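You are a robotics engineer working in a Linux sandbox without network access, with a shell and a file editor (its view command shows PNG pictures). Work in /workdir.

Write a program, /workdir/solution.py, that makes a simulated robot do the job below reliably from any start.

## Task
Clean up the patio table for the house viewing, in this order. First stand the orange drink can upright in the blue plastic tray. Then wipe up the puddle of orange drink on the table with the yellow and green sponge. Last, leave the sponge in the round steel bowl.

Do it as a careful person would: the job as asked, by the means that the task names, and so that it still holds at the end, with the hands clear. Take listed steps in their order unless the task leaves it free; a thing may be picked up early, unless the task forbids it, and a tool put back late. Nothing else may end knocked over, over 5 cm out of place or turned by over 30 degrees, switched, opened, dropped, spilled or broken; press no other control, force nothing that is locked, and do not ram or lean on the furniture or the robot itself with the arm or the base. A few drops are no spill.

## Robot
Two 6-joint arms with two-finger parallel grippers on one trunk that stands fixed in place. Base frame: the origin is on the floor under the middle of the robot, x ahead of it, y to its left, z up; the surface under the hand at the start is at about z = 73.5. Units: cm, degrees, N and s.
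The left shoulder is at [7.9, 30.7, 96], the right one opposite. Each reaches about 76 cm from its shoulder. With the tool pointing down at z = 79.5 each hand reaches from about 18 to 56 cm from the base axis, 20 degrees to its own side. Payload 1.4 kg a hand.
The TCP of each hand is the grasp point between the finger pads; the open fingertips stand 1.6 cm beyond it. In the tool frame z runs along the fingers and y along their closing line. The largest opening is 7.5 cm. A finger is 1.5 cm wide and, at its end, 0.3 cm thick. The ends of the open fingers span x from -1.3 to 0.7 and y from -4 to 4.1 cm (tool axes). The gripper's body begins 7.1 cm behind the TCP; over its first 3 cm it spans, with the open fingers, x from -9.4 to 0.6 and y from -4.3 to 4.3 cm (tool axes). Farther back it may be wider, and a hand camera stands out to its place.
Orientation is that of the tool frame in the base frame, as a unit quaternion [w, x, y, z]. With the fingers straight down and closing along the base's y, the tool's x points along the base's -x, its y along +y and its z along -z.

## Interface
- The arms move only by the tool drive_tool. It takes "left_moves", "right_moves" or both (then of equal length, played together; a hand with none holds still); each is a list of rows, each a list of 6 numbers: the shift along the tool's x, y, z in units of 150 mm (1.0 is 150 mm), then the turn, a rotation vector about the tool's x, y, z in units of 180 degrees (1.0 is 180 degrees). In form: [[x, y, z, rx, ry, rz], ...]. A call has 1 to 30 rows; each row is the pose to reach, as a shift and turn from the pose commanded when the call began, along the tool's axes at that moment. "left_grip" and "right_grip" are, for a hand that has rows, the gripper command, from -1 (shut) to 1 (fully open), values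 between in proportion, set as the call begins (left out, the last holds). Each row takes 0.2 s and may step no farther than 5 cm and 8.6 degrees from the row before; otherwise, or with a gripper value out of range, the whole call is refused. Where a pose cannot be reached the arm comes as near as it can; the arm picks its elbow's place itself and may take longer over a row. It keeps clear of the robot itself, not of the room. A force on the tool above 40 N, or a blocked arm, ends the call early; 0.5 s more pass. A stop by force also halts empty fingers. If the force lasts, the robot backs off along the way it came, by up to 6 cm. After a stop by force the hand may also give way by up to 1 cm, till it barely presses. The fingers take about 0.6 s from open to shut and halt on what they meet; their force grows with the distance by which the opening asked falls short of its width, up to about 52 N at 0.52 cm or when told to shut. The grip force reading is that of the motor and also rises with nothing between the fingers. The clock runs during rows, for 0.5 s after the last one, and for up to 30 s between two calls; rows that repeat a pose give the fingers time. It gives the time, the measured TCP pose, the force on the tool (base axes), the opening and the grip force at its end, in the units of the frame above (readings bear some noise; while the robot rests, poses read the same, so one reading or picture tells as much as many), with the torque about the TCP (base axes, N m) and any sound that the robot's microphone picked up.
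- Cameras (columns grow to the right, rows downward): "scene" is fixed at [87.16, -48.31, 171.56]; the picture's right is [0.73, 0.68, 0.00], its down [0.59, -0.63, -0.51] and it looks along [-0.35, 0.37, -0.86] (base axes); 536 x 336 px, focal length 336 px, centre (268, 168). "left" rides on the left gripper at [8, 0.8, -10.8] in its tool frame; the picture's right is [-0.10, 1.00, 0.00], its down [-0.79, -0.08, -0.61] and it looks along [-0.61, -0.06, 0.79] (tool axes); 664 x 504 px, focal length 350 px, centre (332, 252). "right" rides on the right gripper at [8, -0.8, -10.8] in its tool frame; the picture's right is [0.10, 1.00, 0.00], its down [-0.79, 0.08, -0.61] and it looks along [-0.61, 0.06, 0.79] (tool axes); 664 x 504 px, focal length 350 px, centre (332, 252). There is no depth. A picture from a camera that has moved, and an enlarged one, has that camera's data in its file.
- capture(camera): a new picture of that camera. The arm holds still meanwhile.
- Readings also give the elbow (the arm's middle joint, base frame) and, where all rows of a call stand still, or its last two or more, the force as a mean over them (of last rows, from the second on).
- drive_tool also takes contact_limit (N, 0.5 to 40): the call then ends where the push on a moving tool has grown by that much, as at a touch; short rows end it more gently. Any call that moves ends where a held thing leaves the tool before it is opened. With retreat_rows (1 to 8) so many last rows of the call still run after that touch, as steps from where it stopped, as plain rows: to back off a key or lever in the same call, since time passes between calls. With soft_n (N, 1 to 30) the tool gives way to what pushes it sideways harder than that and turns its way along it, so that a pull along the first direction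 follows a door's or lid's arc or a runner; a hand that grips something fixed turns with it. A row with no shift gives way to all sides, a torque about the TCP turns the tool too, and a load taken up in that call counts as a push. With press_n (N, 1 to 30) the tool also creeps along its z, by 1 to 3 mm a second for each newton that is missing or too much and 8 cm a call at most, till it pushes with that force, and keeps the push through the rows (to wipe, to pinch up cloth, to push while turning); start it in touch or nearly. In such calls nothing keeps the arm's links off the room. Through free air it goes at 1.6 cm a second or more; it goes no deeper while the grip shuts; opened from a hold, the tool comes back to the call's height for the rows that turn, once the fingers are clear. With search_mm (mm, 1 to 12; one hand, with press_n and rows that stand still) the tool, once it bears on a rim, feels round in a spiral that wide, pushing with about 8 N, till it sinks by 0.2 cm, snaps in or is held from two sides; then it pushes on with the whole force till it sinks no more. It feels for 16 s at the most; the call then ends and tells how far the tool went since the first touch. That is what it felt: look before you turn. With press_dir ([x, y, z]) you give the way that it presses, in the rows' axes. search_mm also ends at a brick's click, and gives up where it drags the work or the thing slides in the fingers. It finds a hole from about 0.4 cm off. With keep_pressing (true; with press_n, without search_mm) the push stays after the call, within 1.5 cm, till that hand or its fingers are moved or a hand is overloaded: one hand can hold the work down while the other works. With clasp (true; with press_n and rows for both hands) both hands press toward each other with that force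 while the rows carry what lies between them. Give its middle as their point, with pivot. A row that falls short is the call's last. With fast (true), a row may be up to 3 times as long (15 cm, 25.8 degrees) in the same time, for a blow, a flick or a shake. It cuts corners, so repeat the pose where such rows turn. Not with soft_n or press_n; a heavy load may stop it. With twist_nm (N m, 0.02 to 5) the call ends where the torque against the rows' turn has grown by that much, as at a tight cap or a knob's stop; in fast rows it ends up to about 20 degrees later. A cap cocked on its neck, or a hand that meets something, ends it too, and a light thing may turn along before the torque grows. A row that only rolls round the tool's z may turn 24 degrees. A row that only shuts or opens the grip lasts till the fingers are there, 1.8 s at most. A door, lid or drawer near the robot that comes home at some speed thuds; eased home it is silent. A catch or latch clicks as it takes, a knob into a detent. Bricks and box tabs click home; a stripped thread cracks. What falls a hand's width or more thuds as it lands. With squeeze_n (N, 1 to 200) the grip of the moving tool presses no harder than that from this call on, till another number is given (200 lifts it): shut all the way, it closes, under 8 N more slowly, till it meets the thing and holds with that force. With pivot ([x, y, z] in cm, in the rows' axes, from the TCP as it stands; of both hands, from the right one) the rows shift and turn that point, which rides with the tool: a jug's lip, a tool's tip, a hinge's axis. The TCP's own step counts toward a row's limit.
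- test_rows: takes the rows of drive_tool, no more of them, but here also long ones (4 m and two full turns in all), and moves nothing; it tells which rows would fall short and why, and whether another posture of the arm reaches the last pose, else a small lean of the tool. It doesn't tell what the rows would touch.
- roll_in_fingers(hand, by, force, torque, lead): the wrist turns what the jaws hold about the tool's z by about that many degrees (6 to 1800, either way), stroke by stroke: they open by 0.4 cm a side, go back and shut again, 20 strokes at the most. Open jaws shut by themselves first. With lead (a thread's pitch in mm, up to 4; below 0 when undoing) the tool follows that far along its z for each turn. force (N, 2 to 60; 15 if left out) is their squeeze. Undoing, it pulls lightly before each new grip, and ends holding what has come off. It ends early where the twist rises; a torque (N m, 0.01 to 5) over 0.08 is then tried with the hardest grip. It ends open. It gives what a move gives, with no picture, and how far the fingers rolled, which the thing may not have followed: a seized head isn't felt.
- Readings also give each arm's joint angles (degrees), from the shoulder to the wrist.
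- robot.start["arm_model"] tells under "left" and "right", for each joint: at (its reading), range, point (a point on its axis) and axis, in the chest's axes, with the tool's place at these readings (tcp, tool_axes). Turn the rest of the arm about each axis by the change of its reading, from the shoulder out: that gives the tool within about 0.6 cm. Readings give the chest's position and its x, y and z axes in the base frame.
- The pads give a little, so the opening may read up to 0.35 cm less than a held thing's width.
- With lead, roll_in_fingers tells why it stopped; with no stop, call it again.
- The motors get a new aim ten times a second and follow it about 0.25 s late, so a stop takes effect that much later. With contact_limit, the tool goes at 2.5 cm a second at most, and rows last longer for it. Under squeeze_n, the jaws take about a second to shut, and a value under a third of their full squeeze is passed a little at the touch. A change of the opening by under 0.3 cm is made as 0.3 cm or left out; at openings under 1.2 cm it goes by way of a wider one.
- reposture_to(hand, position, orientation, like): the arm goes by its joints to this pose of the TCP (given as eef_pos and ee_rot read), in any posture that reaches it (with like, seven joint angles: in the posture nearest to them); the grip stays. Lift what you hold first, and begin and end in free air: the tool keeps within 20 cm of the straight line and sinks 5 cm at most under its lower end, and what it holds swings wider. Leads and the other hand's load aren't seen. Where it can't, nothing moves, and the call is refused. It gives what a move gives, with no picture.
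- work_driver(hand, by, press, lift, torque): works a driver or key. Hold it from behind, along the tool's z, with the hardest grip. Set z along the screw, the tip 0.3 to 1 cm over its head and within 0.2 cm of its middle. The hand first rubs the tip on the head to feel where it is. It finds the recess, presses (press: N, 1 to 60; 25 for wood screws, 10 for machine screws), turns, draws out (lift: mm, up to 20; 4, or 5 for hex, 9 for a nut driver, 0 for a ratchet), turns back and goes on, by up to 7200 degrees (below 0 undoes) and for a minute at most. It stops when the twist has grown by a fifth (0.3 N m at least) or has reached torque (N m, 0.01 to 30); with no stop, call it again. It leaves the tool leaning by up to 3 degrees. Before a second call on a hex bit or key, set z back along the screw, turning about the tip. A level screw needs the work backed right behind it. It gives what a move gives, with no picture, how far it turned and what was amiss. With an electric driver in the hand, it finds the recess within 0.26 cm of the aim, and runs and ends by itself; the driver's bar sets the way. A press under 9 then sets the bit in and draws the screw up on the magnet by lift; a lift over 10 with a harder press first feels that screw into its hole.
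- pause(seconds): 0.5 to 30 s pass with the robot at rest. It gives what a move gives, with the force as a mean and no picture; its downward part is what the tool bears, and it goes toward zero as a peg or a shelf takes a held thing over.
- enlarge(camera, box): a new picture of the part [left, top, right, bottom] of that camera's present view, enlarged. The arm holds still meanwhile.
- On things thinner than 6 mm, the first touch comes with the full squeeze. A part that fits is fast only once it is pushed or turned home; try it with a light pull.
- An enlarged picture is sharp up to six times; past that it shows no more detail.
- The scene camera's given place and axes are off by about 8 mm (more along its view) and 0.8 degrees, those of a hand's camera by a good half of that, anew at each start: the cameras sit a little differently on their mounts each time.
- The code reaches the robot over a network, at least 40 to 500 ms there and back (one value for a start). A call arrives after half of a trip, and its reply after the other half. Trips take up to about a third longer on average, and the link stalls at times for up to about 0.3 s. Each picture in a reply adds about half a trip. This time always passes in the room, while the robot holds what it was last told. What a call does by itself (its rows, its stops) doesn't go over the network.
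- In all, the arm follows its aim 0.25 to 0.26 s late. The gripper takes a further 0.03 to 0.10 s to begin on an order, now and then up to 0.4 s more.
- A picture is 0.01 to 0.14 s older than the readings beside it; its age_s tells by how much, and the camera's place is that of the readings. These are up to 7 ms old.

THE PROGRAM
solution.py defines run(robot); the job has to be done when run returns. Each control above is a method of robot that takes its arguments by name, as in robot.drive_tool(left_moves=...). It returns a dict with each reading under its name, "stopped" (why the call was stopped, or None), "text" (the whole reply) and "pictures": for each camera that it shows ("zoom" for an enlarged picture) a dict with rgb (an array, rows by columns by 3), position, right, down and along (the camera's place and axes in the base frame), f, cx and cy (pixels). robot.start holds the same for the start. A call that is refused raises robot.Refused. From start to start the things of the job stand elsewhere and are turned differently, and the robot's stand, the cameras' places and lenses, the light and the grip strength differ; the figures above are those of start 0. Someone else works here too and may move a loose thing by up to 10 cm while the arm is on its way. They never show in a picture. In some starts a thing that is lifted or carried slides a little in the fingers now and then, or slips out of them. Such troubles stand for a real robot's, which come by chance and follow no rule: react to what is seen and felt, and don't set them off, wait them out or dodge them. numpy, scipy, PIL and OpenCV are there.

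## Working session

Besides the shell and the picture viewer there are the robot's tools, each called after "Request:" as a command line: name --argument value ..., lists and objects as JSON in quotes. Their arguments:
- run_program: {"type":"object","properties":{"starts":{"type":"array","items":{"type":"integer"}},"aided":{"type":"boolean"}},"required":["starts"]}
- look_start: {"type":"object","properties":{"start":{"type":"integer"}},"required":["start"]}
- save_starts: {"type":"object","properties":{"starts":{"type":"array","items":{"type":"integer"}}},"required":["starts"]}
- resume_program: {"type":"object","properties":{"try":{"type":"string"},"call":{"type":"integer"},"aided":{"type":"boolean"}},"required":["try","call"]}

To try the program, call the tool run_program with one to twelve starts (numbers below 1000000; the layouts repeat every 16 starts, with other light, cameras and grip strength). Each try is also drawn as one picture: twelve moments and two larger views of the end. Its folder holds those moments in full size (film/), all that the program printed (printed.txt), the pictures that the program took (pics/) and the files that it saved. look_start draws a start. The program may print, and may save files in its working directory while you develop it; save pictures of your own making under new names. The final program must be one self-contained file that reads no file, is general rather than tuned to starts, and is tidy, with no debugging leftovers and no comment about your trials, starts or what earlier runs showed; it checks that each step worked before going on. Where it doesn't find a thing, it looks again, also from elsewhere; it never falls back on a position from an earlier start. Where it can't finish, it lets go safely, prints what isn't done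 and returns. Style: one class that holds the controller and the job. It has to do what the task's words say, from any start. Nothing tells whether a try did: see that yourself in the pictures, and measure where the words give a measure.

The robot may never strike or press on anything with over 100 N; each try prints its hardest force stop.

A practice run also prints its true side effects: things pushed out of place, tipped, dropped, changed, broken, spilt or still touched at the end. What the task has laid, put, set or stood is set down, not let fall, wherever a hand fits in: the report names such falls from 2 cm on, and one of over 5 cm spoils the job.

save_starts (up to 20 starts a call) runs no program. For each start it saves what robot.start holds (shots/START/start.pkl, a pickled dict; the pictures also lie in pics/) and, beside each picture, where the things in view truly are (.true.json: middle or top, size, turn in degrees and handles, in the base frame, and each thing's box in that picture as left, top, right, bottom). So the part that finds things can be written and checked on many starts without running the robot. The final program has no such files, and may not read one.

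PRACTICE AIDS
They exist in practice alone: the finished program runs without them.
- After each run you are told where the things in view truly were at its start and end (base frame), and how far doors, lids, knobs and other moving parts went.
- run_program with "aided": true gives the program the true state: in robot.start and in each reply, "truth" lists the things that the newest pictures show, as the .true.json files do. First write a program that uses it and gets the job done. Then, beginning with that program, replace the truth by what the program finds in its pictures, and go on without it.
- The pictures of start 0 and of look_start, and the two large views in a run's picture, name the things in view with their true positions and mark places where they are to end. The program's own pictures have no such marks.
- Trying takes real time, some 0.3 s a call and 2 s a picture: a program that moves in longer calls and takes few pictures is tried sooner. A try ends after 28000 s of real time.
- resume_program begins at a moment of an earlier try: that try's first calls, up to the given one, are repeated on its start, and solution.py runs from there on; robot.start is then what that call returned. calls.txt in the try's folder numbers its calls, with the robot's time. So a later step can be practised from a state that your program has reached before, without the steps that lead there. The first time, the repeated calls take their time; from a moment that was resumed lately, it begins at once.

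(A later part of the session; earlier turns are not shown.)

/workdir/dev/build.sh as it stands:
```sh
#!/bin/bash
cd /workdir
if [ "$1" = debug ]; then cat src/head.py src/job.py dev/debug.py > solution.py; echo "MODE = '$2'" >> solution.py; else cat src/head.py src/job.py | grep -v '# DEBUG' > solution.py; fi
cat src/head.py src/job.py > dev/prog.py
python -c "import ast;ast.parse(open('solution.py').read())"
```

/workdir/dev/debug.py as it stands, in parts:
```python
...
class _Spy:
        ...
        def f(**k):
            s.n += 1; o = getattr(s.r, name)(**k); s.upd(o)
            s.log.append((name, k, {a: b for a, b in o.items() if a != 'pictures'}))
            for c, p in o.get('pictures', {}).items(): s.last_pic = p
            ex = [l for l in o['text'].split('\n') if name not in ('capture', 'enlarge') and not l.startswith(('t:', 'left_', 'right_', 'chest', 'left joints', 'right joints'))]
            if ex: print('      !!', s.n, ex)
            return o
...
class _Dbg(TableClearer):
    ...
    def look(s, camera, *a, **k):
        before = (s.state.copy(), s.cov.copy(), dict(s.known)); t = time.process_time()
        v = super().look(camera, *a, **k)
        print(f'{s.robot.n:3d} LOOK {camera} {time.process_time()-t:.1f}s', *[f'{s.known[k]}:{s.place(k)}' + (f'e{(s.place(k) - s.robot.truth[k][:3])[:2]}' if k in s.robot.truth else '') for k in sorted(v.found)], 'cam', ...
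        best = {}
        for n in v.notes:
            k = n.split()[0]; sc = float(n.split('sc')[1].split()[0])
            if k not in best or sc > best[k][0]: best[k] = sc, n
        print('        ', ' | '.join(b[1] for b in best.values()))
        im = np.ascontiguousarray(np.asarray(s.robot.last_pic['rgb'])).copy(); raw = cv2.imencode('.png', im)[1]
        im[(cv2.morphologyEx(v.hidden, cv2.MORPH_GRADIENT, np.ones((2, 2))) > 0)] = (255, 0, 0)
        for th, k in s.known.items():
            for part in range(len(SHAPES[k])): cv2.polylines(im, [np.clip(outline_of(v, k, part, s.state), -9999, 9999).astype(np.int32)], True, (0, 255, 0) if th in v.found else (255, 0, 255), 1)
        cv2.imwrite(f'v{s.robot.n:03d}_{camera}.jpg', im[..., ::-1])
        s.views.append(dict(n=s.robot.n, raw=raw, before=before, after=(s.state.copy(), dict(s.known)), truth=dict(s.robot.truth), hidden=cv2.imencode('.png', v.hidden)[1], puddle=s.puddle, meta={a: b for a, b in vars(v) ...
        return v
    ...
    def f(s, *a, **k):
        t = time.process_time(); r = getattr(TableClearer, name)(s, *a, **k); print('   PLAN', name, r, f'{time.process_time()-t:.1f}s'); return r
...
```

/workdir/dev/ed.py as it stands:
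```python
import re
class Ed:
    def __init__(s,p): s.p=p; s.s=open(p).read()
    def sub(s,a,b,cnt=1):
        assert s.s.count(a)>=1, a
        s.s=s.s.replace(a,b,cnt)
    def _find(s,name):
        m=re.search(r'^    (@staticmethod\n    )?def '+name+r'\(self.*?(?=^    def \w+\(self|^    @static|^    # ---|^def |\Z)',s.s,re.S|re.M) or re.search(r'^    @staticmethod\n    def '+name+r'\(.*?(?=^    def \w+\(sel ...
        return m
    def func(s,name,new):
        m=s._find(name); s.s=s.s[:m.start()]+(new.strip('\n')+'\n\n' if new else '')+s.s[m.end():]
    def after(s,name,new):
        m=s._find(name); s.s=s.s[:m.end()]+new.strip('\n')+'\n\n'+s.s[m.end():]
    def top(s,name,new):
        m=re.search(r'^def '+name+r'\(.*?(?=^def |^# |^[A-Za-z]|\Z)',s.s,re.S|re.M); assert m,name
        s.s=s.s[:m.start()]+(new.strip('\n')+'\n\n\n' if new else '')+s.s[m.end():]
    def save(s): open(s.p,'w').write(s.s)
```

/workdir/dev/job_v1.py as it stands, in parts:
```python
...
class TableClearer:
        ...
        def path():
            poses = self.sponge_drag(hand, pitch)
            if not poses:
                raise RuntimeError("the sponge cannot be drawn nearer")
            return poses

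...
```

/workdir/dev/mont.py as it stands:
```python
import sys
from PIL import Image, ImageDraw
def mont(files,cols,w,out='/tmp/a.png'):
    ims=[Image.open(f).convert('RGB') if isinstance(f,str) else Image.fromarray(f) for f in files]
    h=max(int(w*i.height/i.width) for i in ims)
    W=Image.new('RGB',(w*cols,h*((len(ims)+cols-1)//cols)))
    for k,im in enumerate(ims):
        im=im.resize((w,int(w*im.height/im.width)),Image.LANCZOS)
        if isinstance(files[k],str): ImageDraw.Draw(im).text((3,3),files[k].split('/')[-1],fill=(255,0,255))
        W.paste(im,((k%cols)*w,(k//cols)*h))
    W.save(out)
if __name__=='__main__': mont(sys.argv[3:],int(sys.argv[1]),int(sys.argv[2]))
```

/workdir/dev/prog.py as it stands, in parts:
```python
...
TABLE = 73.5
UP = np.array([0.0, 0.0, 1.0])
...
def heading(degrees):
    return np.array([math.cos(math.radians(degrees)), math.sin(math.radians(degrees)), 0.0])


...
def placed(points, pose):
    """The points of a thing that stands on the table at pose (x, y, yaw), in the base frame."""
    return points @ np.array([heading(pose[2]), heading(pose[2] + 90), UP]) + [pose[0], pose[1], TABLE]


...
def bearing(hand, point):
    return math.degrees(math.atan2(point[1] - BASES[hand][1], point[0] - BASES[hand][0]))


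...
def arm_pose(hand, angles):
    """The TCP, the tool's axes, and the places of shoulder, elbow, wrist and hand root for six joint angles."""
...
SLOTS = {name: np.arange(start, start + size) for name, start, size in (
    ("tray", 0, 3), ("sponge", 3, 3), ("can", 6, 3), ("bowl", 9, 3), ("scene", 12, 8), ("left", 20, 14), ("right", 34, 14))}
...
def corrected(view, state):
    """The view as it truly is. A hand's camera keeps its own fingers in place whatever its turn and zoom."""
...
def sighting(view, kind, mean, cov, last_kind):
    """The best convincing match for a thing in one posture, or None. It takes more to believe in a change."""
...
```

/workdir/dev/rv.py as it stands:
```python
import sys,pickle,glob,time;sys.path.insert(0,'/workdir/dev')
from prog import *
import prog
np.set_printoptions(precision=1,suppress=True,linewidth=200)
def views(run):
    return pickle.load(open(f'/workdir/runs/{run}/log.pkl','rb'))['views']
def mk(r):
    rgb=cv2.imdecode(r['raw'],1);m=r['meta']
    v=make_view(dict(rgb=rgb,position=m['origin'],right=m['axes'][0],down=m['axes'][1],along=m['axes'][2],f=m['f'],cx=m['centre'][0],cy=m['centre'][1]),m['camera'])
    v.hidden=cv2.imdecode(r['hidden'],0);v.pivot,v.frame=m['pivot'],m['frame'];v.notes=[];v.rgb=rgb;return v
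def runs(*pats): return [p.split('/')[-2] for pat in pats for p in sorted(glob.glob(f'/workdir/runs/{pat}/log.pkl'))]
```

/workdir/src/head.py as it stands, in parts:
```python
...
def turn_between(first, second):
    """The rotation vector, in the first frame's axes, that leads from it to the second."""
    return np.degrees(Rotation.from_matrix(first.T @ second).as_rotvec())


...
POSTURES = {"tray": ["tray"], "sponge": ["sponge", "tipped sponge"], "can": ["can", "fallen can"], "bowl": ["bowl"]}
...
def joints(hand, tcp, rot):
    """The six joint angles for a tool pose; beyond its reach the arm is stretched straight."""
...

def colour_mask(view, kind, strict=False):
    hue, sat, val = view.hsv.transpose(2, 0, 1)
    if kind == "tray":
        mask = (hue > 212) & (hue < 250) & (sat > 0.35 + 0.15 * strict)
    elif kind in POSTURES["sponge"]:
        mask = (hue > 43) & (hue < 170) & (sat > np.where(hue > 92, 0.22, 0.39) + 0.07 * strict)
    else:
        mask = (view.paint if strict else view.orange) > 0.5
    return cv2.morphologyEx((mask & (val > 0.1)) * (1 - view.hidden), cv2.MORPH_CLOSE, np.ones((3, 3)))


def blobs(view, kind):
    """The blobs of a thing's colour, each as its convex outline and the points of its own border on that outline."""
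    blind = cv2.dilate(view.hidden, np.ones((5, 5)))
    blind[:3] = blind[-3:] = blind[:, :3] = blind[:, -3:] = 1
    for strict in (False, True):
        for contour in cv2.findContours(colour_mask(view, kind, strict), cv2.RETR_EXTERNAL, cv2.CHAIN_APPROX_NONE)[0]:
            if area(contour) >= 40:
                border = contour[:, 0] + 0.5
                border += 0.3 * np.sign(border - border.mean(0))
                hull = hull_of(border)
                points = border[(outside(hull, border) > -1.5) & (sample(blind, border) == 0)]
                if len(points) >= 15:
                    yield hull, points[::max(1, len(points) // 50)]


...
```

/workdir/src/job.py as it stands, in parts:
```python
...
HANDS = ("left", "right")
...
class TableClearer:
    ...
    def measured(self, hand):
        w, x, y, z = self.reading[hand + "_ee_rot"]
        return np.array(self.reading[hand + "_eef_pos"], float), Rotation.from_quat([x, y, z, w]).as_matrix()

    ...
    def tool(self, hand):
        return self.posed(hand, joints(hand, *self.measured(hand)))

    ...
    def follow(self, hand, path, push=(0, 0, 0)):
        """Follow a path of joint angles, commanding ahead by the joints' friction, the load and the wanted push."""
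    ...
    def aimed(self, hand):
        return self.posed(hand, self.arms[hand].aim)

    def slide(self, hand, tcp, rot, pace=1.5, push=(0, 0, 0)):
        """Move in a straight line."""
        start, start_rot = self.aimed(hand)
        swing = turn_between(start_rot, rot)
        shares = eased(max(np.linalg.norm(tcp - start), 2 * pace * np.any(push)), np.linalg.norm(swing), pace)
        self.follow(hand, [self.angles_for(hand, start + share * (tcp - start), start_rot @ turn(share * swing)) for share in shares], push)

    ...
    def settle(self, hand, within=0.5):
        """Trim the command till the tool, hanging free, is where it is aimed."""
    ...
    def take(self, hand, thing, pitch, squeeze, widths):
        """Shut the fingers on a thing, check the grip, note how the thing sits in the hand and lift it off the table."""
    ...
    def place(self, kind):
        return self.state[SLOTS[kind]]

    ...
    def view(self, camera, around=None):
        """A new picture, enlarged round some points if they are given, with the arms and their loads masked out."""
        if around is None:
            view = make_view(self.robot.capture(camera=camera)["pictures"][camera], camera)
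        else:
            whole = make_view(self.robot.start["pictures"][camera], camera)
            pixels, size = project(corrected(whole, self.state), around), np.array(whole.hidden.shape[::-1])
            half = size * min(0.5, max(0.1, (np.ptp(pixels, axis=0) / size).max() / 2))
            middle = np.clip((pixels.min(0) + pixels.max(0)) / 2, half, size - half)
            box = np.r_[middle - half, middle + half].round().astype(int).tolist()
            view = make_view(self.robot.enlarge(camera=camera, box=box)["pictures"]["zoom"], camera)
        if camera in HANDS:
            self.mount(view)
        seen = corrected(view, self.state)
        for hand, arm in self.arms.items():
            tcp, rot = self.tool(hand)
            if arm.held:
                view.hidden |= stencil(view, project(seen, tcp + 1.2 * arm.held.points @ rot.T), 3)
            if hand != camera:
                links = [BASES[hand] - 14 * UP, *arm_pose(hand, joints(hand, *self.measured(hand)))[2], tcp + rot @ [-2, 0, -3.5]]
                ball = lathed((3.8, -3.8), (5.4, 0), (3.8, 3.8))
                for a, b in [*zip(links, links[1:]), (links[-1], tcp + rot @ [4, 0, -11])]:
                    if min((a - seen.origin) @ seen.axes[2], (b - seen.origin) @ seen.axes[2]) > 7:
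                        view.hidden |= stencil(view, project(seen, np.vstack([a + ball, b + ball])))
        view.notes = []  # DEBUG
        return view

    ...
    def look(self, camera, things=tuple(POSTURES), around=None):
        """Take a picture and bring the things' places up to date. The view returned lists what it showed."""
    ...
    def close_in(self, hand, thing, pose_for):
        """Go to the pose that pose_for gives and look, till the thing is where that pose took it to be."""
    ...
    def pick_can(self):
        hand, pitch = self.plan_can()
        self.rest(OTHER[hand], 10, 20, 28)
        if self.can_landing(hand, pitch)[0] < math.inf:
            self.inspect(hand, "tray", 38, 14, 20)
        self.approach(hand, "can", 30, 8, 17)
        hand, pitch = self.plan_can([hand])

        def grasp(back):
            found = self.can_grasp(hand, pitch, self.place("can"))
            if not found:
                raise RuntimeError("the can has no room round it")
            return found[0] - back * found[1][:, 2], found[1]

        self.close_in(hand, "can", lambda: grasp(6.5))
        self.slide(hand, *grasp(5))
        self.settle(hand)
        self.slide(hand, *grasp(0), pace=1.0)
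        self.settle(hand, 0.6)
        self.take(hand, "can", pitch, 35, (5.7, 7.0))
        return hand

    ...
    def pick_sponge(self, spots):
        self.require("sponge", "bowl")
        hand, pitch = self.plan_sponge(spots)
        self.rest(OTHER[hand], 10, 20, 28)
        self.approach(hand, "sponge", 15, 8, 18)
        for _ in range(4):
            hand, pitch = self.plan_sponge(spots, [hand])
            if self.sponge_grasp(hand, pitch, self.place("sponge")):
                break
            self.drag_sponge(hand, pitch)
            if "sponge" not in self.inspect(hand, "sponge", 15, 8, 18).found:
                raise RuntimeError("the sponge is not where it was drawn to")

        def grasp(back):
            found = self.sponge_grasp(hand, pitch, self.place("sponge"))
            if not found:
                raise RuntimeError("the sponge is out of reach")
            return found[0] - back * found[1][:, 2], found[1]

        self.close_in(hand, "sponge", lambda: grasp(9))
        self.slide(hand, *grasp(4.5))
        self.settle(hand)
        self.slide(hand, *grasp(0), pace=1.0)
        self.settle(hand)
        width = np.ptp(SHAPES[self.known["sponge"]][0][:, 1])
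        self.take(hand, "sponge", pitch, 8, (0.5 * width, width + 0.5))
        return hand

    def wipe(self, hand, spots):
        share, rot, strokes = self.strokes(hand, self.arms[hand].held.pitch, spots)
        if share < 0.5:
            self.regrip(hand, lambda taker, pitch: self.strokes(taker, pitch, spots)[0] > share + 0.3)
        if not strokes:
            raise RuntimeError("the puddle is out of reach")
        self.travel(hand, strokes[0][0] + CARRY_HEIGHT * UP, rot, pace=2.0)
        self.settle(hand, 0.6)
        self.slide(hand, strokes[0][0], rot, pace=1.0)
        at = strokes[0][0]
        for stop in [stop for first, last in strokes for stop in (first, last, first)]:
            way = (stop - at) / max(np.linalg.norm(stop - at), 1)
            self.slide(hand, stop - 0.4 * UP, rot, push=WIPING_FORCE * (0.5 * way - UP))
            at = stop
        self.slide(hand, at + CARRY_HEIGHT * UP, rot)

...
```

View /workdir/runs/018_start58/film.png

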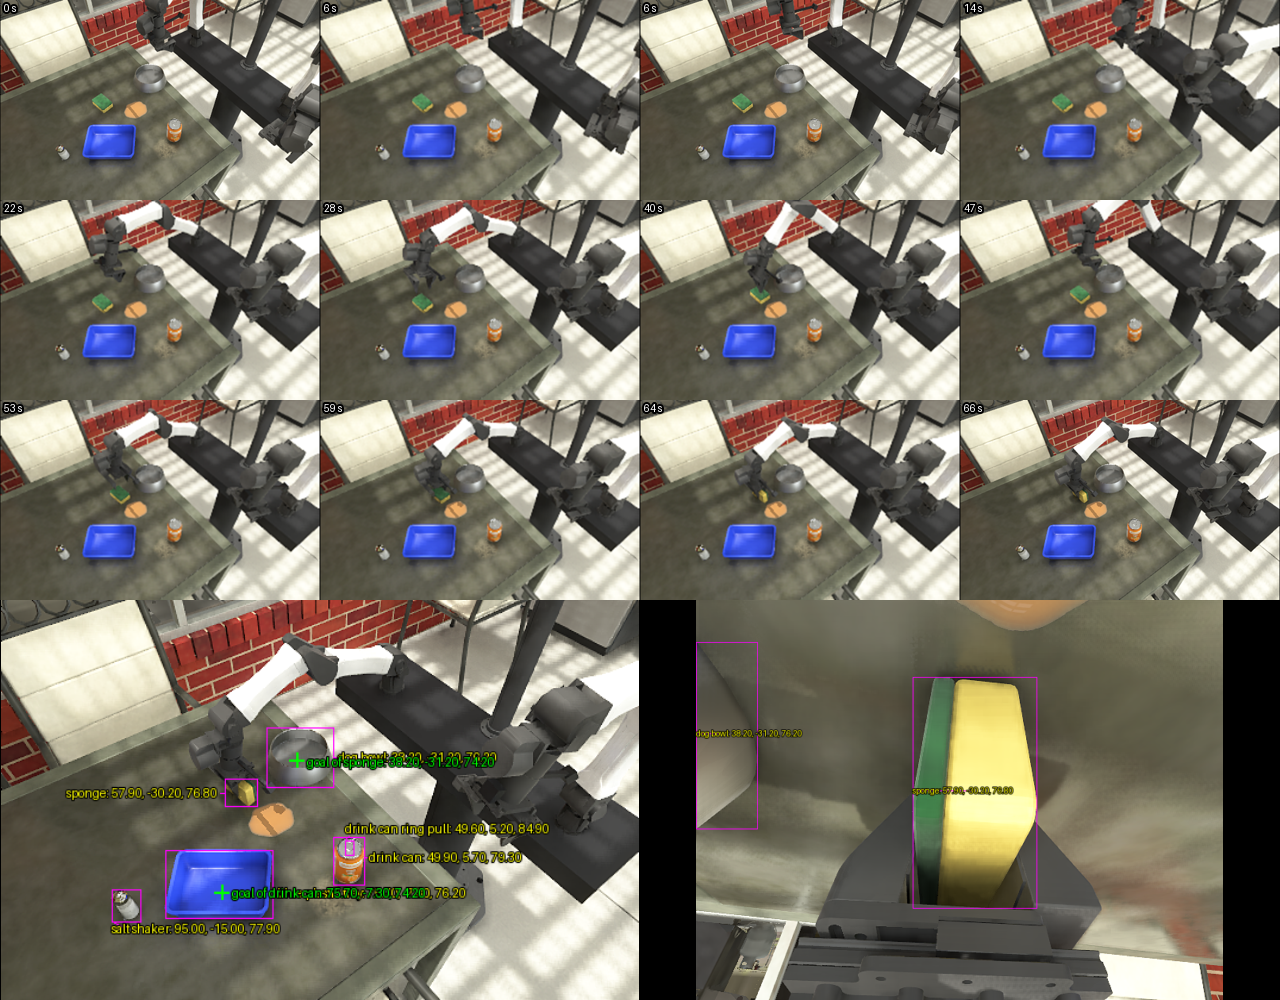

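```bash
cd /workdir; ls runs/018_start58/ runs/018_start58/film | tr '\n' ' '; python dev/mont.py 3 430 runs/018_start58/v024_right.jpg runs/018_start58/v026_right.jpg runs/018_start56/v027_right.jpg; grep -E 'LOOK right' runs/018_start58/out.txt | sed -E 's/.*cam//'; grep -A1 -E ' 26 LOOK' runs/018_start58/out.txt | tail -1
```

```text
runs/018_start58/: calls.txt film film.png log.pkl out.txt pics printed.txt solution.py v005_scene.jpg v007_left.jpg v009_right.jpg v012_right.jpg v014_right.jpg v024_right.jpg v026_right.jpg  runs/018_start58/film: 00_0s.png 01_6s.png 02_6s.png 03_14s.png 04_22s.png 05_28s.png 06_40s.png 07_47s.png 08_53s.png 09_59s.png 10_64s.png 11_66s.png  [-0.2  0.2  0.1 -0.  -0.  -0.1  2.3 -1.5 -0.9  0.2  0.3  5.1  0.9  3. ]
 [-0.3 -0.   0.1  0.  -0.  -0.1  1.5  0.  -0.1  0.5  0.8  4.8  1.6  3.8]
 [-0.3 -0.   0.1  0.  -0.  -0.1  1.5  0.2 -0.1  0.6  0.8  4.7  1.3  4. ]
 [-0.3 -0.   0.2  0.  -0.  -0.   1.5  0.7 -0.2  0.8  0.8  4.   1.1  3.7]
 [-0.4 -0.2  0.1 -0.  -0.  -0.   1.6  0.7 -0.3  0.9  0.9  4.6  0.5  3.7]
         sponge m0.88 a0.98 st0.2 sh1.01 mv0 sc1.27 [ 56.1 -29.9  99.8]
```

View /tmp/a.png

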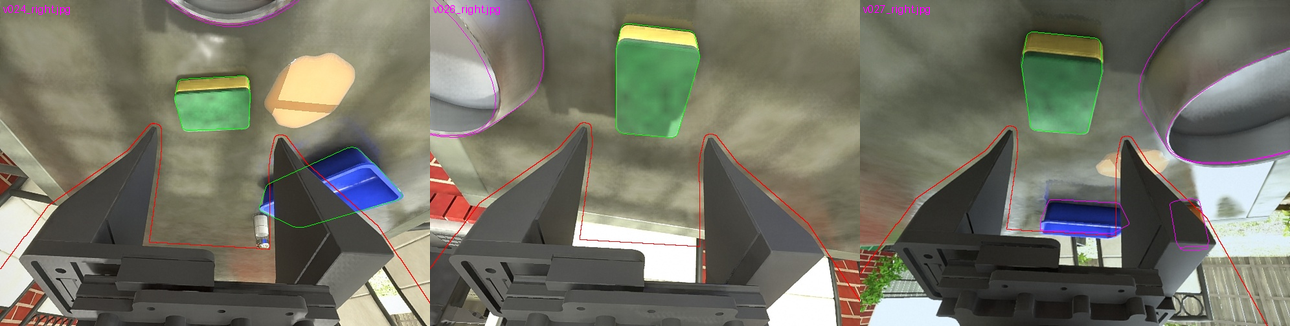

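```bash
cd /workdir; python - <<'E'
import sys; sys.path.insert(0,'dev')
from ed import Ed
e=Ed('src/job.py')
e.sub('''        self.slide(hand, *grasp(4.5))
        self.settle(hand)
        self.slide(hand, *grasp(0), pace=1.0)
        self.settle(hand)
''','''        self.slide(hand, *grasp(4.5))
        self.settle(hand, 0.4)
        self.look(hand, ["sponge"])
        self.slide(hand, *grasp(4.2))
        self.slide(hand, *grasp(0), pace=1.0)
        self.settle(hand)
        self.look(hand, ["sponge"])  # DEBUG
''')
e.save()
e=Ed('dev/debug.py')
e.sub('''        best = {}
''','''        if camera in HANDS:
            for k in v.found & {'can', 'sponge'}:
                tcp, rot = s.tool(camera); a, b = corrected(v, before[0]), None; t0, r0 = arm_pose(camera, v.angles + before[0][SLOTS[camera]][8:])[:2]
                h = (2.6 if k == 'sponge' else tcp[2] - TABLE) * UP
                if np.linalg.norm((s.place(k) - tcp)[:2]) < 9 and tcp[2] < 88: print('      REL', k, 'before', ((placed(h, before[0][SLOTS[k]]) - t0) @ r0).round(2).tolist(), 'after', ((placed(h, s.place(k)) - tcp) @ rot).round(2).tolist(), 'radial', round(abs(rot[:, 1] @ heading(bearing(camera, tcp))), 1))
        best = {}
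''')
e.save()
E
dev/build.sh debug sponge
```

```text
(no output)
```

Request:
run_program --starts '[58,48,57,52,63,44]' --aided true

```text
start 58: the program ran to its end; ended at 71 s after 38 calls; force stops 0; side effects: sponge is still touched; picture: runs/019_start58/film.png
truly, at the start (base frame, cm): drink can middle [49.9, 5.7, 79.3], turned 151.0 degrees; blue plastic tray middle [75.7, -7.3, 76.2], turned 144.0 degrees; sponge middle [68.1, -31.1, 75.1]; dog bowl middle [38.2, -31.2, 76.2], turned 77.0 degrees; drink can ring pull middle [49.6, 5.2, 84.9], turned to -0.0 degrees (shut 0.0, open 100.0)
truly, at the end (base frame, cm): drink can middle [49.9, 5.7, 79.3], turned 151.0 degrees; blue plastic tray middle [75.7, -7.3, 76.2], turned 144.0 degrees; sponge middle [56.9, -31.0, 76.5]; dog bowl middle [38.2, -31.2, 76.2], turned 77.0 degrees; drink can ring pull middle [49.6, 5.2, 84.9], turned to -0.0 degrees (shut 0.0, open 100.0); salt shaker middle [95.0, -15.0, 77.9], turned 180.0 degrees
truly, parts that move: drink can ring pull turns from 0 (shut) to 100 (open) degrees: -0 at the start, -0 to -0 on the way, -0 at the end

start 48: the program ran to its end; ended at 42 s after 22 calls; force stops 0; side effects: sponge is still touched; sponge was laid on the spill, not wiped over it; picture: runs/019_start48/film.png
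truly, at the start (base frame, cm): drink can middle [62.2, 8.8, 79.3], turned 50.0 degrees; blue plastic tray middle [80.5, -25.0, 76.2], turned -132.0 degrees; sponge middle [47.9, -29.6, 75.1]; dog bowl middle [35.6, -10.4, 76.2], turned -129.0 degrees
truly, at the end (base frame, cm): drink can middle [62.2, 8.8, 79.3], turned 50.0 degrees; blue plastic tray middle [80.5, -25.0, 76.2], turned -132.0 degrees; sponge middle [47.9, -29.6, 77.6]; dog bowl middle [35.6, -10.4, 76.2], turned -129.0 degrees; drink can ring pull middle [61.7, 9.2, 84.9], turned to -0.0 degrees (shut 0.0, open 100.0); salt shaker middle [84.9, -42.4, 77.9], turned 135.0 degrees
truly, parts that move: drink can ring pull turns from 0 (shut) to 100 (open) degrees: -0 at the start, -0 to -0 on the way, -0 at the end

start 57: the program ran to its end; ended at 48 s after 24 calls; force stops 0; side effects: sponge is still touched; sponge was laid on the spill, not wiped over it; picture: runs/019_start57/film.png
truly, at the start (base frame, cm): drink can middle [47.8, 15.2, 79.3], turned 11.0 degrees; blue plastic tray middle [68.2, 9.9, 76.2], turned 69.0 degrees; sponge middle [63.7, -14.7, 75.1]; dog bowl middle [37.0, -26.0, 76.2], turned 180.0 degrees; drink can ring pull middle [47.7, 15.7, 84.9], turned to -0.0 degrees (shut 0.0, open 100.0)
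truly, at the end (base frame, cm): drink can middle [47.8, 15.2, 79.3], turned 11.0 degrees; blue plastic tray middle [68.2, 9.9, 76.2], turned 69.0 degrees; sponge middle [63.5, -14.9, 77.1]; dog bowl middle [37.0, -26.0, 76.2], turned 180.0 degrees; drink can ring pull middle [47.7, 15.7, 84.9], turned to -0.0 degrees (shut 0.0, open 100.0); salt shaker middle [90.0, -5.0, 77.9], turned 180.0 degrees
truly, parts that move: drink can ring pull turns from 0 (shut) to 100 (open) degrees: -0 at the start, -0 to -0 on the way, -0 at the end

start 52: the program ran to its end; ended at 52 s after 25 calls; force stops 0; side effects: sponge is still touched; sponge was laid on the spill, not wiped over it; picture: runs/019_start52/film.png
truly, at the start (base frame, cm): drink can middle [51.1, 5.0, 79.3], turned 64.0 degrees; blue plastic tray middle [78.3, 6.0, 76.2], turned 18.0 degrees; sponge middle [66.6, -27.4, 75.1]; dog bowl middle [34.3, -26.7, 76.2], turned 100.0 degrees; drink can ring pull middle [50.6, 5.2, 84.9], turned to -0.0 degrees (shut 0.0, open 100.0)
truly, at the end (base frame, cm): drink can middle [51.1, 5.0, 79.3], turned 64.0 degrees; blue plastic tray middle [78.3, 6.0, 76.2], turned 18.0 degrees; sponge middle [66.5, -27.4, 76.6]; dog bowl middle [34.3, -26.7, 76.2], turned 100.0 degrees; salt shaker middle [90.0, -10.0, 77.9], turned 180.0 degrees; drink can ring pull middle [50.6, 5.2, 84.9], turned to -0.0 degrees (shut 0.0, open 100.0)
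truly, parts that move: drink can ring pull turns from 0 (shut) to 100 (open) degrees: -0 at the start, -0 to -0 on the way, -0 at the end

start 63: the program ran to its end; ended at 68 s after 35 calls; force stops 0; side effects: sponge is still touched; picture: runs/019_start63/film.png
truly, at the start (base frame, cm): drink can middle [37.7, 35.0, 79.3], turned 144.0 degrees; blue plastic tray middle [53.8, 49.6, 76.2], turned 58.0 degrees; sponge middle [72.3, 12.7, 75.1]; dog bowl middle [46.0, 2.5, 76.2], turned -42.0 degrees; drink can ring pull middle [37.4, 34.5, 84.9], turned to -0.0 degrees (shut 0.0, open 100.0)
truly, at the end (base frame, cm): drink can middle [37.7, 35.0, 79.3], turned 144.0 degrees; blue plastic tray middle [53.8, 49.6, 76.2], turned 58.0 degrees; sponge middle [52.5, 17.6, 77.7]; dog bowl middle [46.0, 2.5, 76.2], turned -42.0 degrees; salt shaker middle [77.8, 49.5, 77.9], turned -135.0 degrees
truly, parts that move: drink can ring pull turns from 0 (shut) to 100 (open) degrees: -0 at the start, -0 to -0 on the way, -0 at the end

start 44: the program ran to its end; ended at 39 s after 22 calls; force stops 0; side effects: sponge is still touched; sponge was laid on the spill, not wiped over it; picture: runs/019_start44/film.png
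truly, at the start (base frame, cm): drink can middle [51.1, 17.1, 79.3], turned -82.0 degrees; blue plastic tray middle [75.1, 15.1, 76.2], turned -10.0 degrees; sponge middle [53.5, -21.6, 75.1]; dog bowl middle [37.0, -26.0, 76.2], turned 180.0 degrees; drink can ring pull middle [51.7, 17.2, 84.9], turned to -0.0 degrees (shut 0.0, open 100.0)
truly, at the end (base frame, cm): drink can middle [51.1, 17.1, 79.3], turned -82.0 degrees; blue plastic tray middle [75.1, 15.1, 76.2], turned -10.0 degrees; sponge middle [53.2, -21.8, 77.7]; dog bowl middle [37.0, -26.0, 76.2], turned 180.0 degrees; drink can ring pull middle [51.7, 17.2, 84.9], turned to -0.0 degrees (shut 0.0, open 100.0); salt shaker middle [90.0, -5.0, 77.9], turned 180.0 degrees
truly, parts that move: drink can ring pull turns from 0 (shut) to 100 (open) degrees: -0 at the start, -0 to -0 on the way, -0 at the end
```

```bash
cd /workdir; for r in 58 48 57 52 63 44; do echo == $r; grep -E 'REL|take' runs/019_start$r/out.txt | sed -E 's/.*take\/?([a-z_]*) at.* err (\[[^]]*\]).* g ([0-9.]+) ([0-9.]+).*/  \1 \2 g\3/' | tail -n 6 | tr -s ' ' | tr '\n' ';' | sed 's/REL sponge/\n/g'; echo; done; python dev/mont.py 3 430 $(for r in 58 48 57 52 63 44; do ls runs/019_start$r/v*.jpg | tail -1; done)
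```

```text
== 58
 
 before [-0.11, -0.23, 9.22] after [0.46, 0.25, 9.04] radial 1.0; 
 before [-0.15, -0.04, 4.61] after [-0.13, -0.22, 4.75] radial 1.0; 
 before [-0.01, 0.03, 0.43] after [0.12, -0.54, 0.66] radial 1.0; set_fingers [-0.2 -0.1 0.2] g4.12; [-0.2 -0.1 0.2] g4.12; slide [0.2 0. 0.1] g2.4;
== 48
 
 before [-0.14, 0.14, 9.1] after [0.42, -0.57, 9.46] radial 1.0; 
 before [-0.09, 0.04, 4.25] after [-0.14, -0.23, 4.26] radial 1.0; 
 before [-0.22, -0.03, -0.18] after [-0.09, -0.23, 0.04] radial 1.0; set_fingers [-0.2 -0.1 -0.2] g5.02; [-0.2 -0. -0.2] g5.02; slide [-0.1 -0. 0. ] g5.02;
== 57
 
 before [-0.45, -0.13, 8.86] after [0.37, -0.39, 8.73] radial 0.5; 
 before [0.01, 0.01, 4.52] after [0.35, 0.26, 4.72] radial 0.5; 
 before [-0.2, 0.06, 0.09] after [-0.2, 0.13, 0.56] radial 0.5; set_fingers [ 0.1 -0.1 0.2] g5.1; [ 0.1 -0.1 0.2] g5.1; slide [-0.2 -0.2 -0.2] g5.1;
== 52
 
 before [-0.41, -0.1, 8.61] after [-0.11, -0.5, 8.64] radial 0.3; 
 before [-0.05, 0.0, 4.29] after [-0.12, 0.15, 4.6] radial 0.3; 
 before [-0.3, 0.02, 0.23] after [-0.46, -0.01, 0.6] radial 0.3; set_fingers [ 0.1 -0. 0.2] g4.92; [ 0.1 -0. 0.2] g4.92; slide [-0.1 -0. -0.4] g4.59;
== 63
 
 before [-0.08, 0.18, 9.28] after [0.15, -0.41, 9.21] radial 0.9; 
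 before [-0.2, -0.02, 4.47] after [-0.23, -0.16, 4.59] radial 0.9; 
 before [-0.2, -0.1, -0.09] after [-0.12, -0.26, 0.02] radial 0.9; set_fingers [-0.2 0. -0.3] g5.35; [-0.2 0. -0.3] g5.35; slide [-0. -0. -0.1] g5.02;
== 44
 
 before [-0.11, 0.04, 9.23] after [0.67, 0.71, 10.08] radial 0.9; 
 before [-0.13, 0.27, 4.34] after [-0.11, 0.02, 4.49] radial 0.9; 
 before [-0.14, 0.36, -0.27] after [-0.05, 0.19, -0.12] radial 0.9; set_fingers [-0.3 -0.2 -0.5] g5.17; [-0.3 -0.2 -0.5] g5.17; slide [-0.1 -0.2 -0.2] g5.17;
```

View /tmp/a.png

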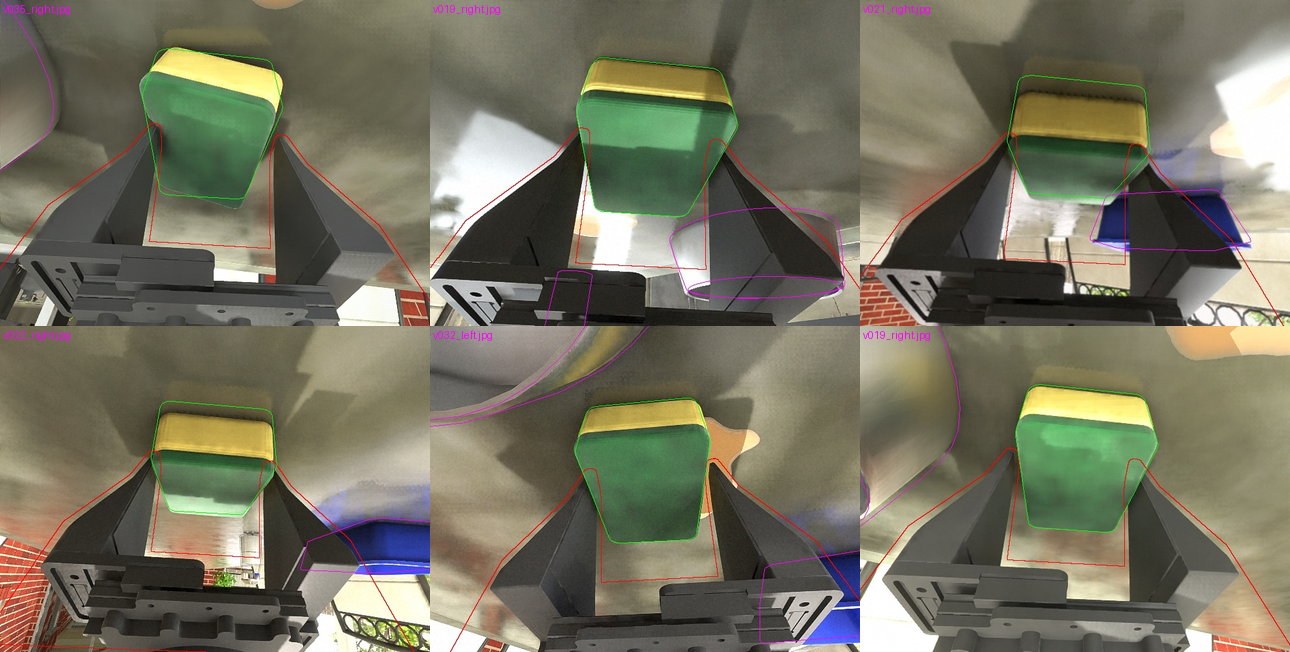

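```bash
cd /workdir/dev; cat > rel.py <<'E'
from rv import *
from mont import mont
ims=[]
for run in runs(*sys.argv[2:]):
    out=[]
    for r in views(run):
        m=r['meta'];cam=m['camera'];k=sys.argv[1]
        if cam=='scene' or k not in r['before'][2] or np.linalg.norm(m['pivot'][:2]-r['before'][0][SLOTS[k]][:2])>9 or m['pivot'][2]>88: continue
        v=mk(r);v.angles=m['angles'];mean,cov=r['before'][:2];f=sighting(v,k,mean,cov,k)
        def rel(st):
            tcp,rot,_=arm_pose(cam,v.angles+st[SLOTS[cam]][8:]);d=placed((2.6 if k=='sponge' else tcp[2]-TABLE)*UP,st[SLOTS[k]])-tcp
            return '[%5.2f %5.2f %5.2f]'%tuple(d@rot)
        if f: out.append(rel(mean)+'>'+rel(f.state))
    print(run[4:],*out)
E
python rel.py sponge '019_*'; python - <<'E'
from rv import *
from mont import mont
V=views('019_start58');ims=[]
for r in V[-3:]:
    ims.append(cv2.imdecode(r['raw'],1)[0:400,130:530])
mont(ims,3,430)
for run in runs('019_*'):
    m=views(run)[-1]['meta'];print(run,m['camera'],(m['frame'].T@(m['origin']-m['pivot'])).round(2).tolist(),(m['axes']@m['frame']).round(3).tolist()[2],m['f'])
E
```

```text
start44 [-0.11  0.04  9.23]>[ 0.79  0.84  9.53] [-0.13  0.27  4.34]>[-0.19  0.15  4.44] [-0.14  0.36 -0.27]>[-0.10  0.30 -0.18]
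start48 [-0.14  0.14  9.10]>[ 0.32 -0.42  9.33] [-0.09  0.04  4.25]>[-0.26 -0.05  4.31] [-0.22 -0.03 -0.18]>[-0.19 -0.07 -0.08]
start52 [-0.41 -0.10  8.61]>[-0.14 -0.50  8.57] [-0.05  0.00  4.29]>[-0.20  0.15  4.63] [-0.30  0.02  0.23]>[-0.68  0.05  0.57]
start57 [-0.45 -0.13  8.86]>[ 0.30 -0.44  8.59] [ 0.01  0.01  4.52]>[ 0.19  0.22  4.69] [-0.20  0.06  0.09]>[-0.42 -0.39  0.35]
start58 [ 0.55 -1.48  9.37]>[ 0.71 -1.26  9.49] [-0.11 -0.23  9.22]>[ 0.37  0.18  9.03] [-0.15 -0.04  4.61]>[-0.28 -0.27  4.72] [-0.01  0.03  0.43]>[-0.07 -0.83  0.44]
start63 [ 2.26  0.20  8.67]>[ 2.25 -0.26  9.17] [-0.08  0.18  9.28]>[ 0.16 -0.32  9.15] [-0.20 -0.02  4.47]>[-0.29 -0.08  4.59] [-0.20 -0.10 -0.09]>[-0.05 -0.19 -0.06]
019_start44 right [7.72, -0.68, -10.63] [-0.607, 0.062, 0.792] 350.1
019_start48 right [7.42, -0.99, -9.42] [-0.609, 0.06, 0.791] 350.1
019_start52 right [8.37, -0.6, -11.39] [-0.61, 0.06, 0.79] 350.1
019_start57 right [8.08, -0.64, -9.92] [-0.608, 0.059, 0.792] 350.1
019_start58 right [7.56, -0.9, -10.22] [-0.609, 0.06, 0.791] 350.1
019_start63 left [8.32, 0.41, -10.34] [-0.608, -0.058, 0.791] 350.1
```

View /tmp/a.png

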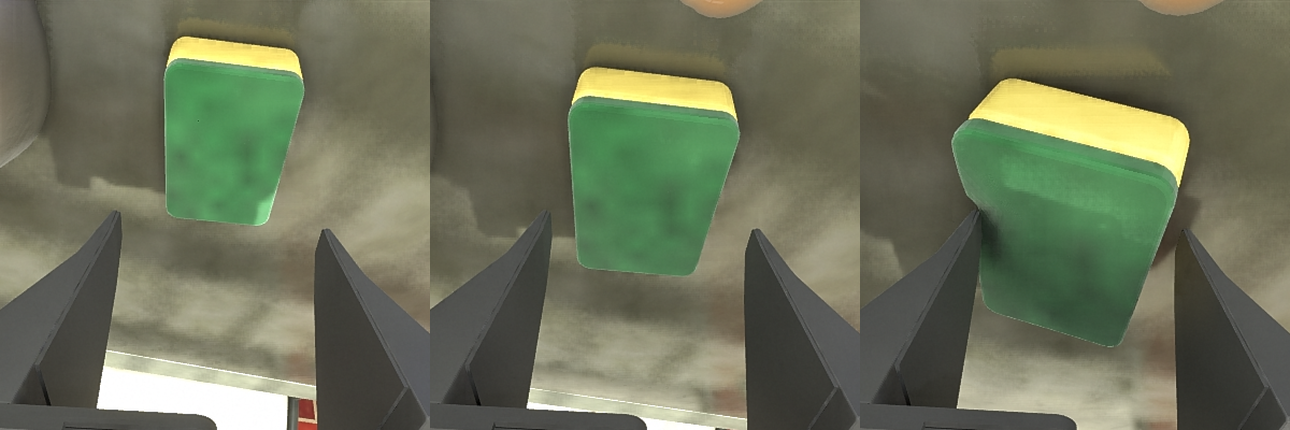

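```bash
cd /workdir; grep -E '^ *(2[6-9]|3[0-8]) t' runs/019_start58/out.txt | sed -E 's/ +/ /g; s/.*\/([a-z_]+) at/\1/' | cut -c1-130; cd dev; python - <<'E'
from rv import *
from mont import mont
ims=[]
for run in ('019_start57','019_start52','019_start44'):
    r=views(run)[-1];v=mk(r)
    for y in range(96,215,9): print(v.hsv[y,335].round(2).tolist()[1:] if 0 else '%d/%.2f/%.2f'%tuple(v.hsv[y,335]),end=' ')
    print();ims.append(v.rgb[50:300,180:480])
mont(ims,3,400)
E
```

```text
slide [ 55.5 -29. 79.9] err [-0.2 0.1 -0.6] dq [ 0.1 0.6 0.2 -0.3 0.1 0. ] g 7.47 0.2 Fz 1.7
settle [ 55.5 -29.1 80. ] err [-0.1 -0. -0.5] dq [-0.1 0.6 0.1 -0.1 0.1 -0. ] g 7.47 0.0 Fz -1.8
settle [ 55.4 -29.1 79.9] err [-0.2 -0. -0.6] dq [-0.1 0.5 0.4 -0.1 0.1 0.1] g 7.47 0.1 Fz -1.0
settle [ 55.4 -29.1 80.2] err [-0.3 -0. -0.3] dq [ 0. 0.2 0.3 0.2 -0. -0.2] g 7.47 0.1 Fz -1.3
settle [ 55.7 -29. 80.5] err [-0. 0. 0.1] dq [ 0. -0.4 0.6 -0.5 -0. -0.3] g 7.47 0.0 Fz -1.8
slide [ 55.9 -29.1 80.5] err [0.3 0.1 0.3] dq [ 0.1 -0.2 -0.2 -0.3 -0.1 0. ] g 7.47 0.2 Fz 0.5
slide [ 56. -30.2 77.1] err [0.2 0.1 1. ] dq [ 0.2 -1.5 0.7 -0.1 -0.2 0.4] g 7.47 0.3 Fz 1.4
settle [ 55.8 -30.3 76.5] err [-0.1 -0.1 0.4] dq [ 0. -1. 1. -0.3 -0.2 -0.2] g 7.48 0.1 Fz 2.9
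set_fingers [ 55.8 -30.1 76.6] err [-0.2 -0.1 0.2] dq [-0. -0.2 -0.1 0.6 -0.1 -0.3] g 4.12 5.3 Fz 3.6
take [ 55.8 -30.1 76.6] err [-0.2 -0.1 0.2] dq [-0. -0.2 -0.1 0.7 -0.1 -0.3] g 4.12 5.1 Fz 2.0
slide [ 56.1 -30. 79. ] err [0.2 0. 0.1] dq [ 0. 0.4 -1.1 0.6 0. -0.4] g 2.4 4.1 Fz -0.8 held [ 0.7 -1. -2.5] 0.0
47/0.34/0.32 47/0.35/0.31 48/0.38/0.30 47/0.41/0.29 48/0.43/0.27 44/0.47/0.23 45/0.66/0.26 45/0.62/0.48 44/0.64/0.51 45/0.63/0.54 45/0.63/0.55 45/0.62/0.58 46/0.61/0.67 47/0.56/0.48 
47/0.34/0.40 45/0.35/0.41 46/0.34/0.40 44/0.38/0.37 48/0.38/0.30 46/0.54/0.46 46/0.61/0.72 45/0.61/0.74 46/0.61/0.75 46/0.60/0.77 46/0.60/0.86 46/0.59/0.78 125/0.47/0.33 127/0.53/0.39 
51/0.34/0.35 50/0.56/0.95 51/0.54/0.99 55/0.49/1.00 59/0.42/1.00 61/0.34/0.95 122/0.37/0.60 128/0.49/0.76 125/0.43/0.73 124/0.42/0.72 125/0.41/0.69 122/0.41/0.58 123/0.41/0.58 123/0.41/0.60 
```

View /tmp/a.png

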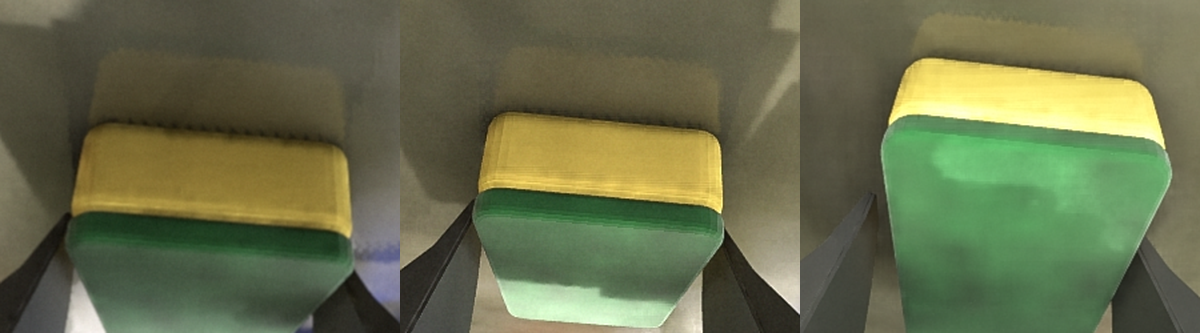

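```bash
cd /workdir; python - <<'E'
import sys; sys.path.insert(0,'dev')
from ed import Ed
e=Ed('src/job.py')
e.func('settle','''
    def settle(self, hand, within=0.5, across=0.5):
        """Trim the command till the tool, hanging free, is where it is aimed. Across counts along the fingers' closing line."""
        arm = self.arms[hand]
        for _ in range(4):
            (tcp, rot), (goal, goal_rot, _) = self.measured(hand), arm_pose(hand, arm.aim)
            askew = np.linalg.norm(turn_between(rot, goal_rot))
            if np.linalg.norm(goal - tcp) < within and abs((goal - tcp) @ rot[:, 1]) < across and askew < 4 * within:
                return
            arm.trim = np.clip(arm.trim + 0.8 * (arm.aim - joints(hand, tcp, rot)), -3, 3)
            self.follow(hand, [arm.aim])
''')
i=e.s.index('        self.close_in(hand, "sponge", lambda: grasp(9))'); j=e.s.index('    def wipe(self')
e.s=e.s[:i]+'''        self.close_in(hand, "sponge", lambda: grasp(9))
        for _ in range(3):
            self.slide(hand, *grasp(3.6))
            self.settle(hand)
            self.look(hand, ["sponge"])
            self.slide(hand, *grasp(3.3))
            self.settle(hand, 0.6, 0.2)
            self.slide(hand, *grasp(0), pace=1.0)
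            self.settle(hand)
            self.look(hand, ["sponge"])
            tcp, rot = self.tool(hand)
            if abs((placed(2.5 * UP, self.place("sponge")) - tcp) @ rot[:, 1]) < 0.45:
                break
        self.take(hand, "sponge", pitch, 8, (1.6, 6.6))
        return hand

'''+e.s[j:]
e.sub('''        self.slide(hand, *grasp(5))
        self.settle(hand)
''','''        self.slide(hand, *grasp(5))
        self.settle(hand, 0.6, 0.25)
''')
e.save()
e=Ed('src/head.py')
e.sub('def colour_mask(view, kind, strict=False):','def colour_mask(view, kind, strict=0):')
e.sub('''        mask = (hue > 212) & (hue < 250) & (sat > 0.35 + 0.15 * strict)''','''        mask = (hue > 212) & (hue < 250) & (sat > 0.35 + 0.15 * strict)''')
e.sub('''(sat > np.where(hue > 92, 0.22, 0.39) + 0.07 * strict)''','''(sat > np.where(hue > 92, 0.22 + 0.07 * min(strict, 1), 0.39 + 0.07 * strict))''')
e.sub('for strict in (False, True):','for strict in range(3 if kind in POSTURES["sponge"] else 2):')
e.save()
E
dev/build.sh debug sponge; cd dev; python rel.py sponge '019_*'
```

```text
start44 [-0.11  0.04  9.23]>[ 0.79  0.84  9.53] [-0.13  0.27  4.34]>[-0.19  0.15  4.44] [-0.14  0.36 -0.27]>[-0.10  0.30 -0.18]
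start48 [-0.14  0.14  9.10]>[ 0.32 -0.42  9.33] [-0.09  0.04  4.25]>[-0.31 -0.04  4.41] [-0.22 -0.03 -0.18]>[-0.19 -0.07 -0.08]
start52 [-0.41 -0.10  8.61]>[-0.14 -0.50  8.57] [-0.05  0.00  4.29]>[-0.20  0.15  4.63] [-0.30  0.02  0.23]>[-0.68  0.05  0.57]
start57 [-0.45 -0.13  8.86]>[ 0.30 -0.44  8.59] [ 0.01  0.01  4.52]>[ 0.19  0.22  4.69] [-0.20  0.06  0.09]>[-0.42 -0.39  0.35]
start58 [ 0.55 -1.48  9.37]>[ 0.71 -1.26  9.49] [-0.11 -0.23  9.22]>[ 0.37  0.18  9.03] [-0.15 -0.04  4.61]>[-0.28 -0.27  4.72] [-0.01  0.03  0.43]>[-0.07 -0.83  0.44]
start63 [ 2.26  0.20  8.67]>[ 2.25 -0.26  9.17] [-0.08  0.18  9.28]>[ 0.16 -0.32  9.15] [-0.20 -0.02  4.47]>[-0.33 -0.08  4.60] [-0.20 -0.10 -0.09]>[-0.05 -0.19 -0.06]
```

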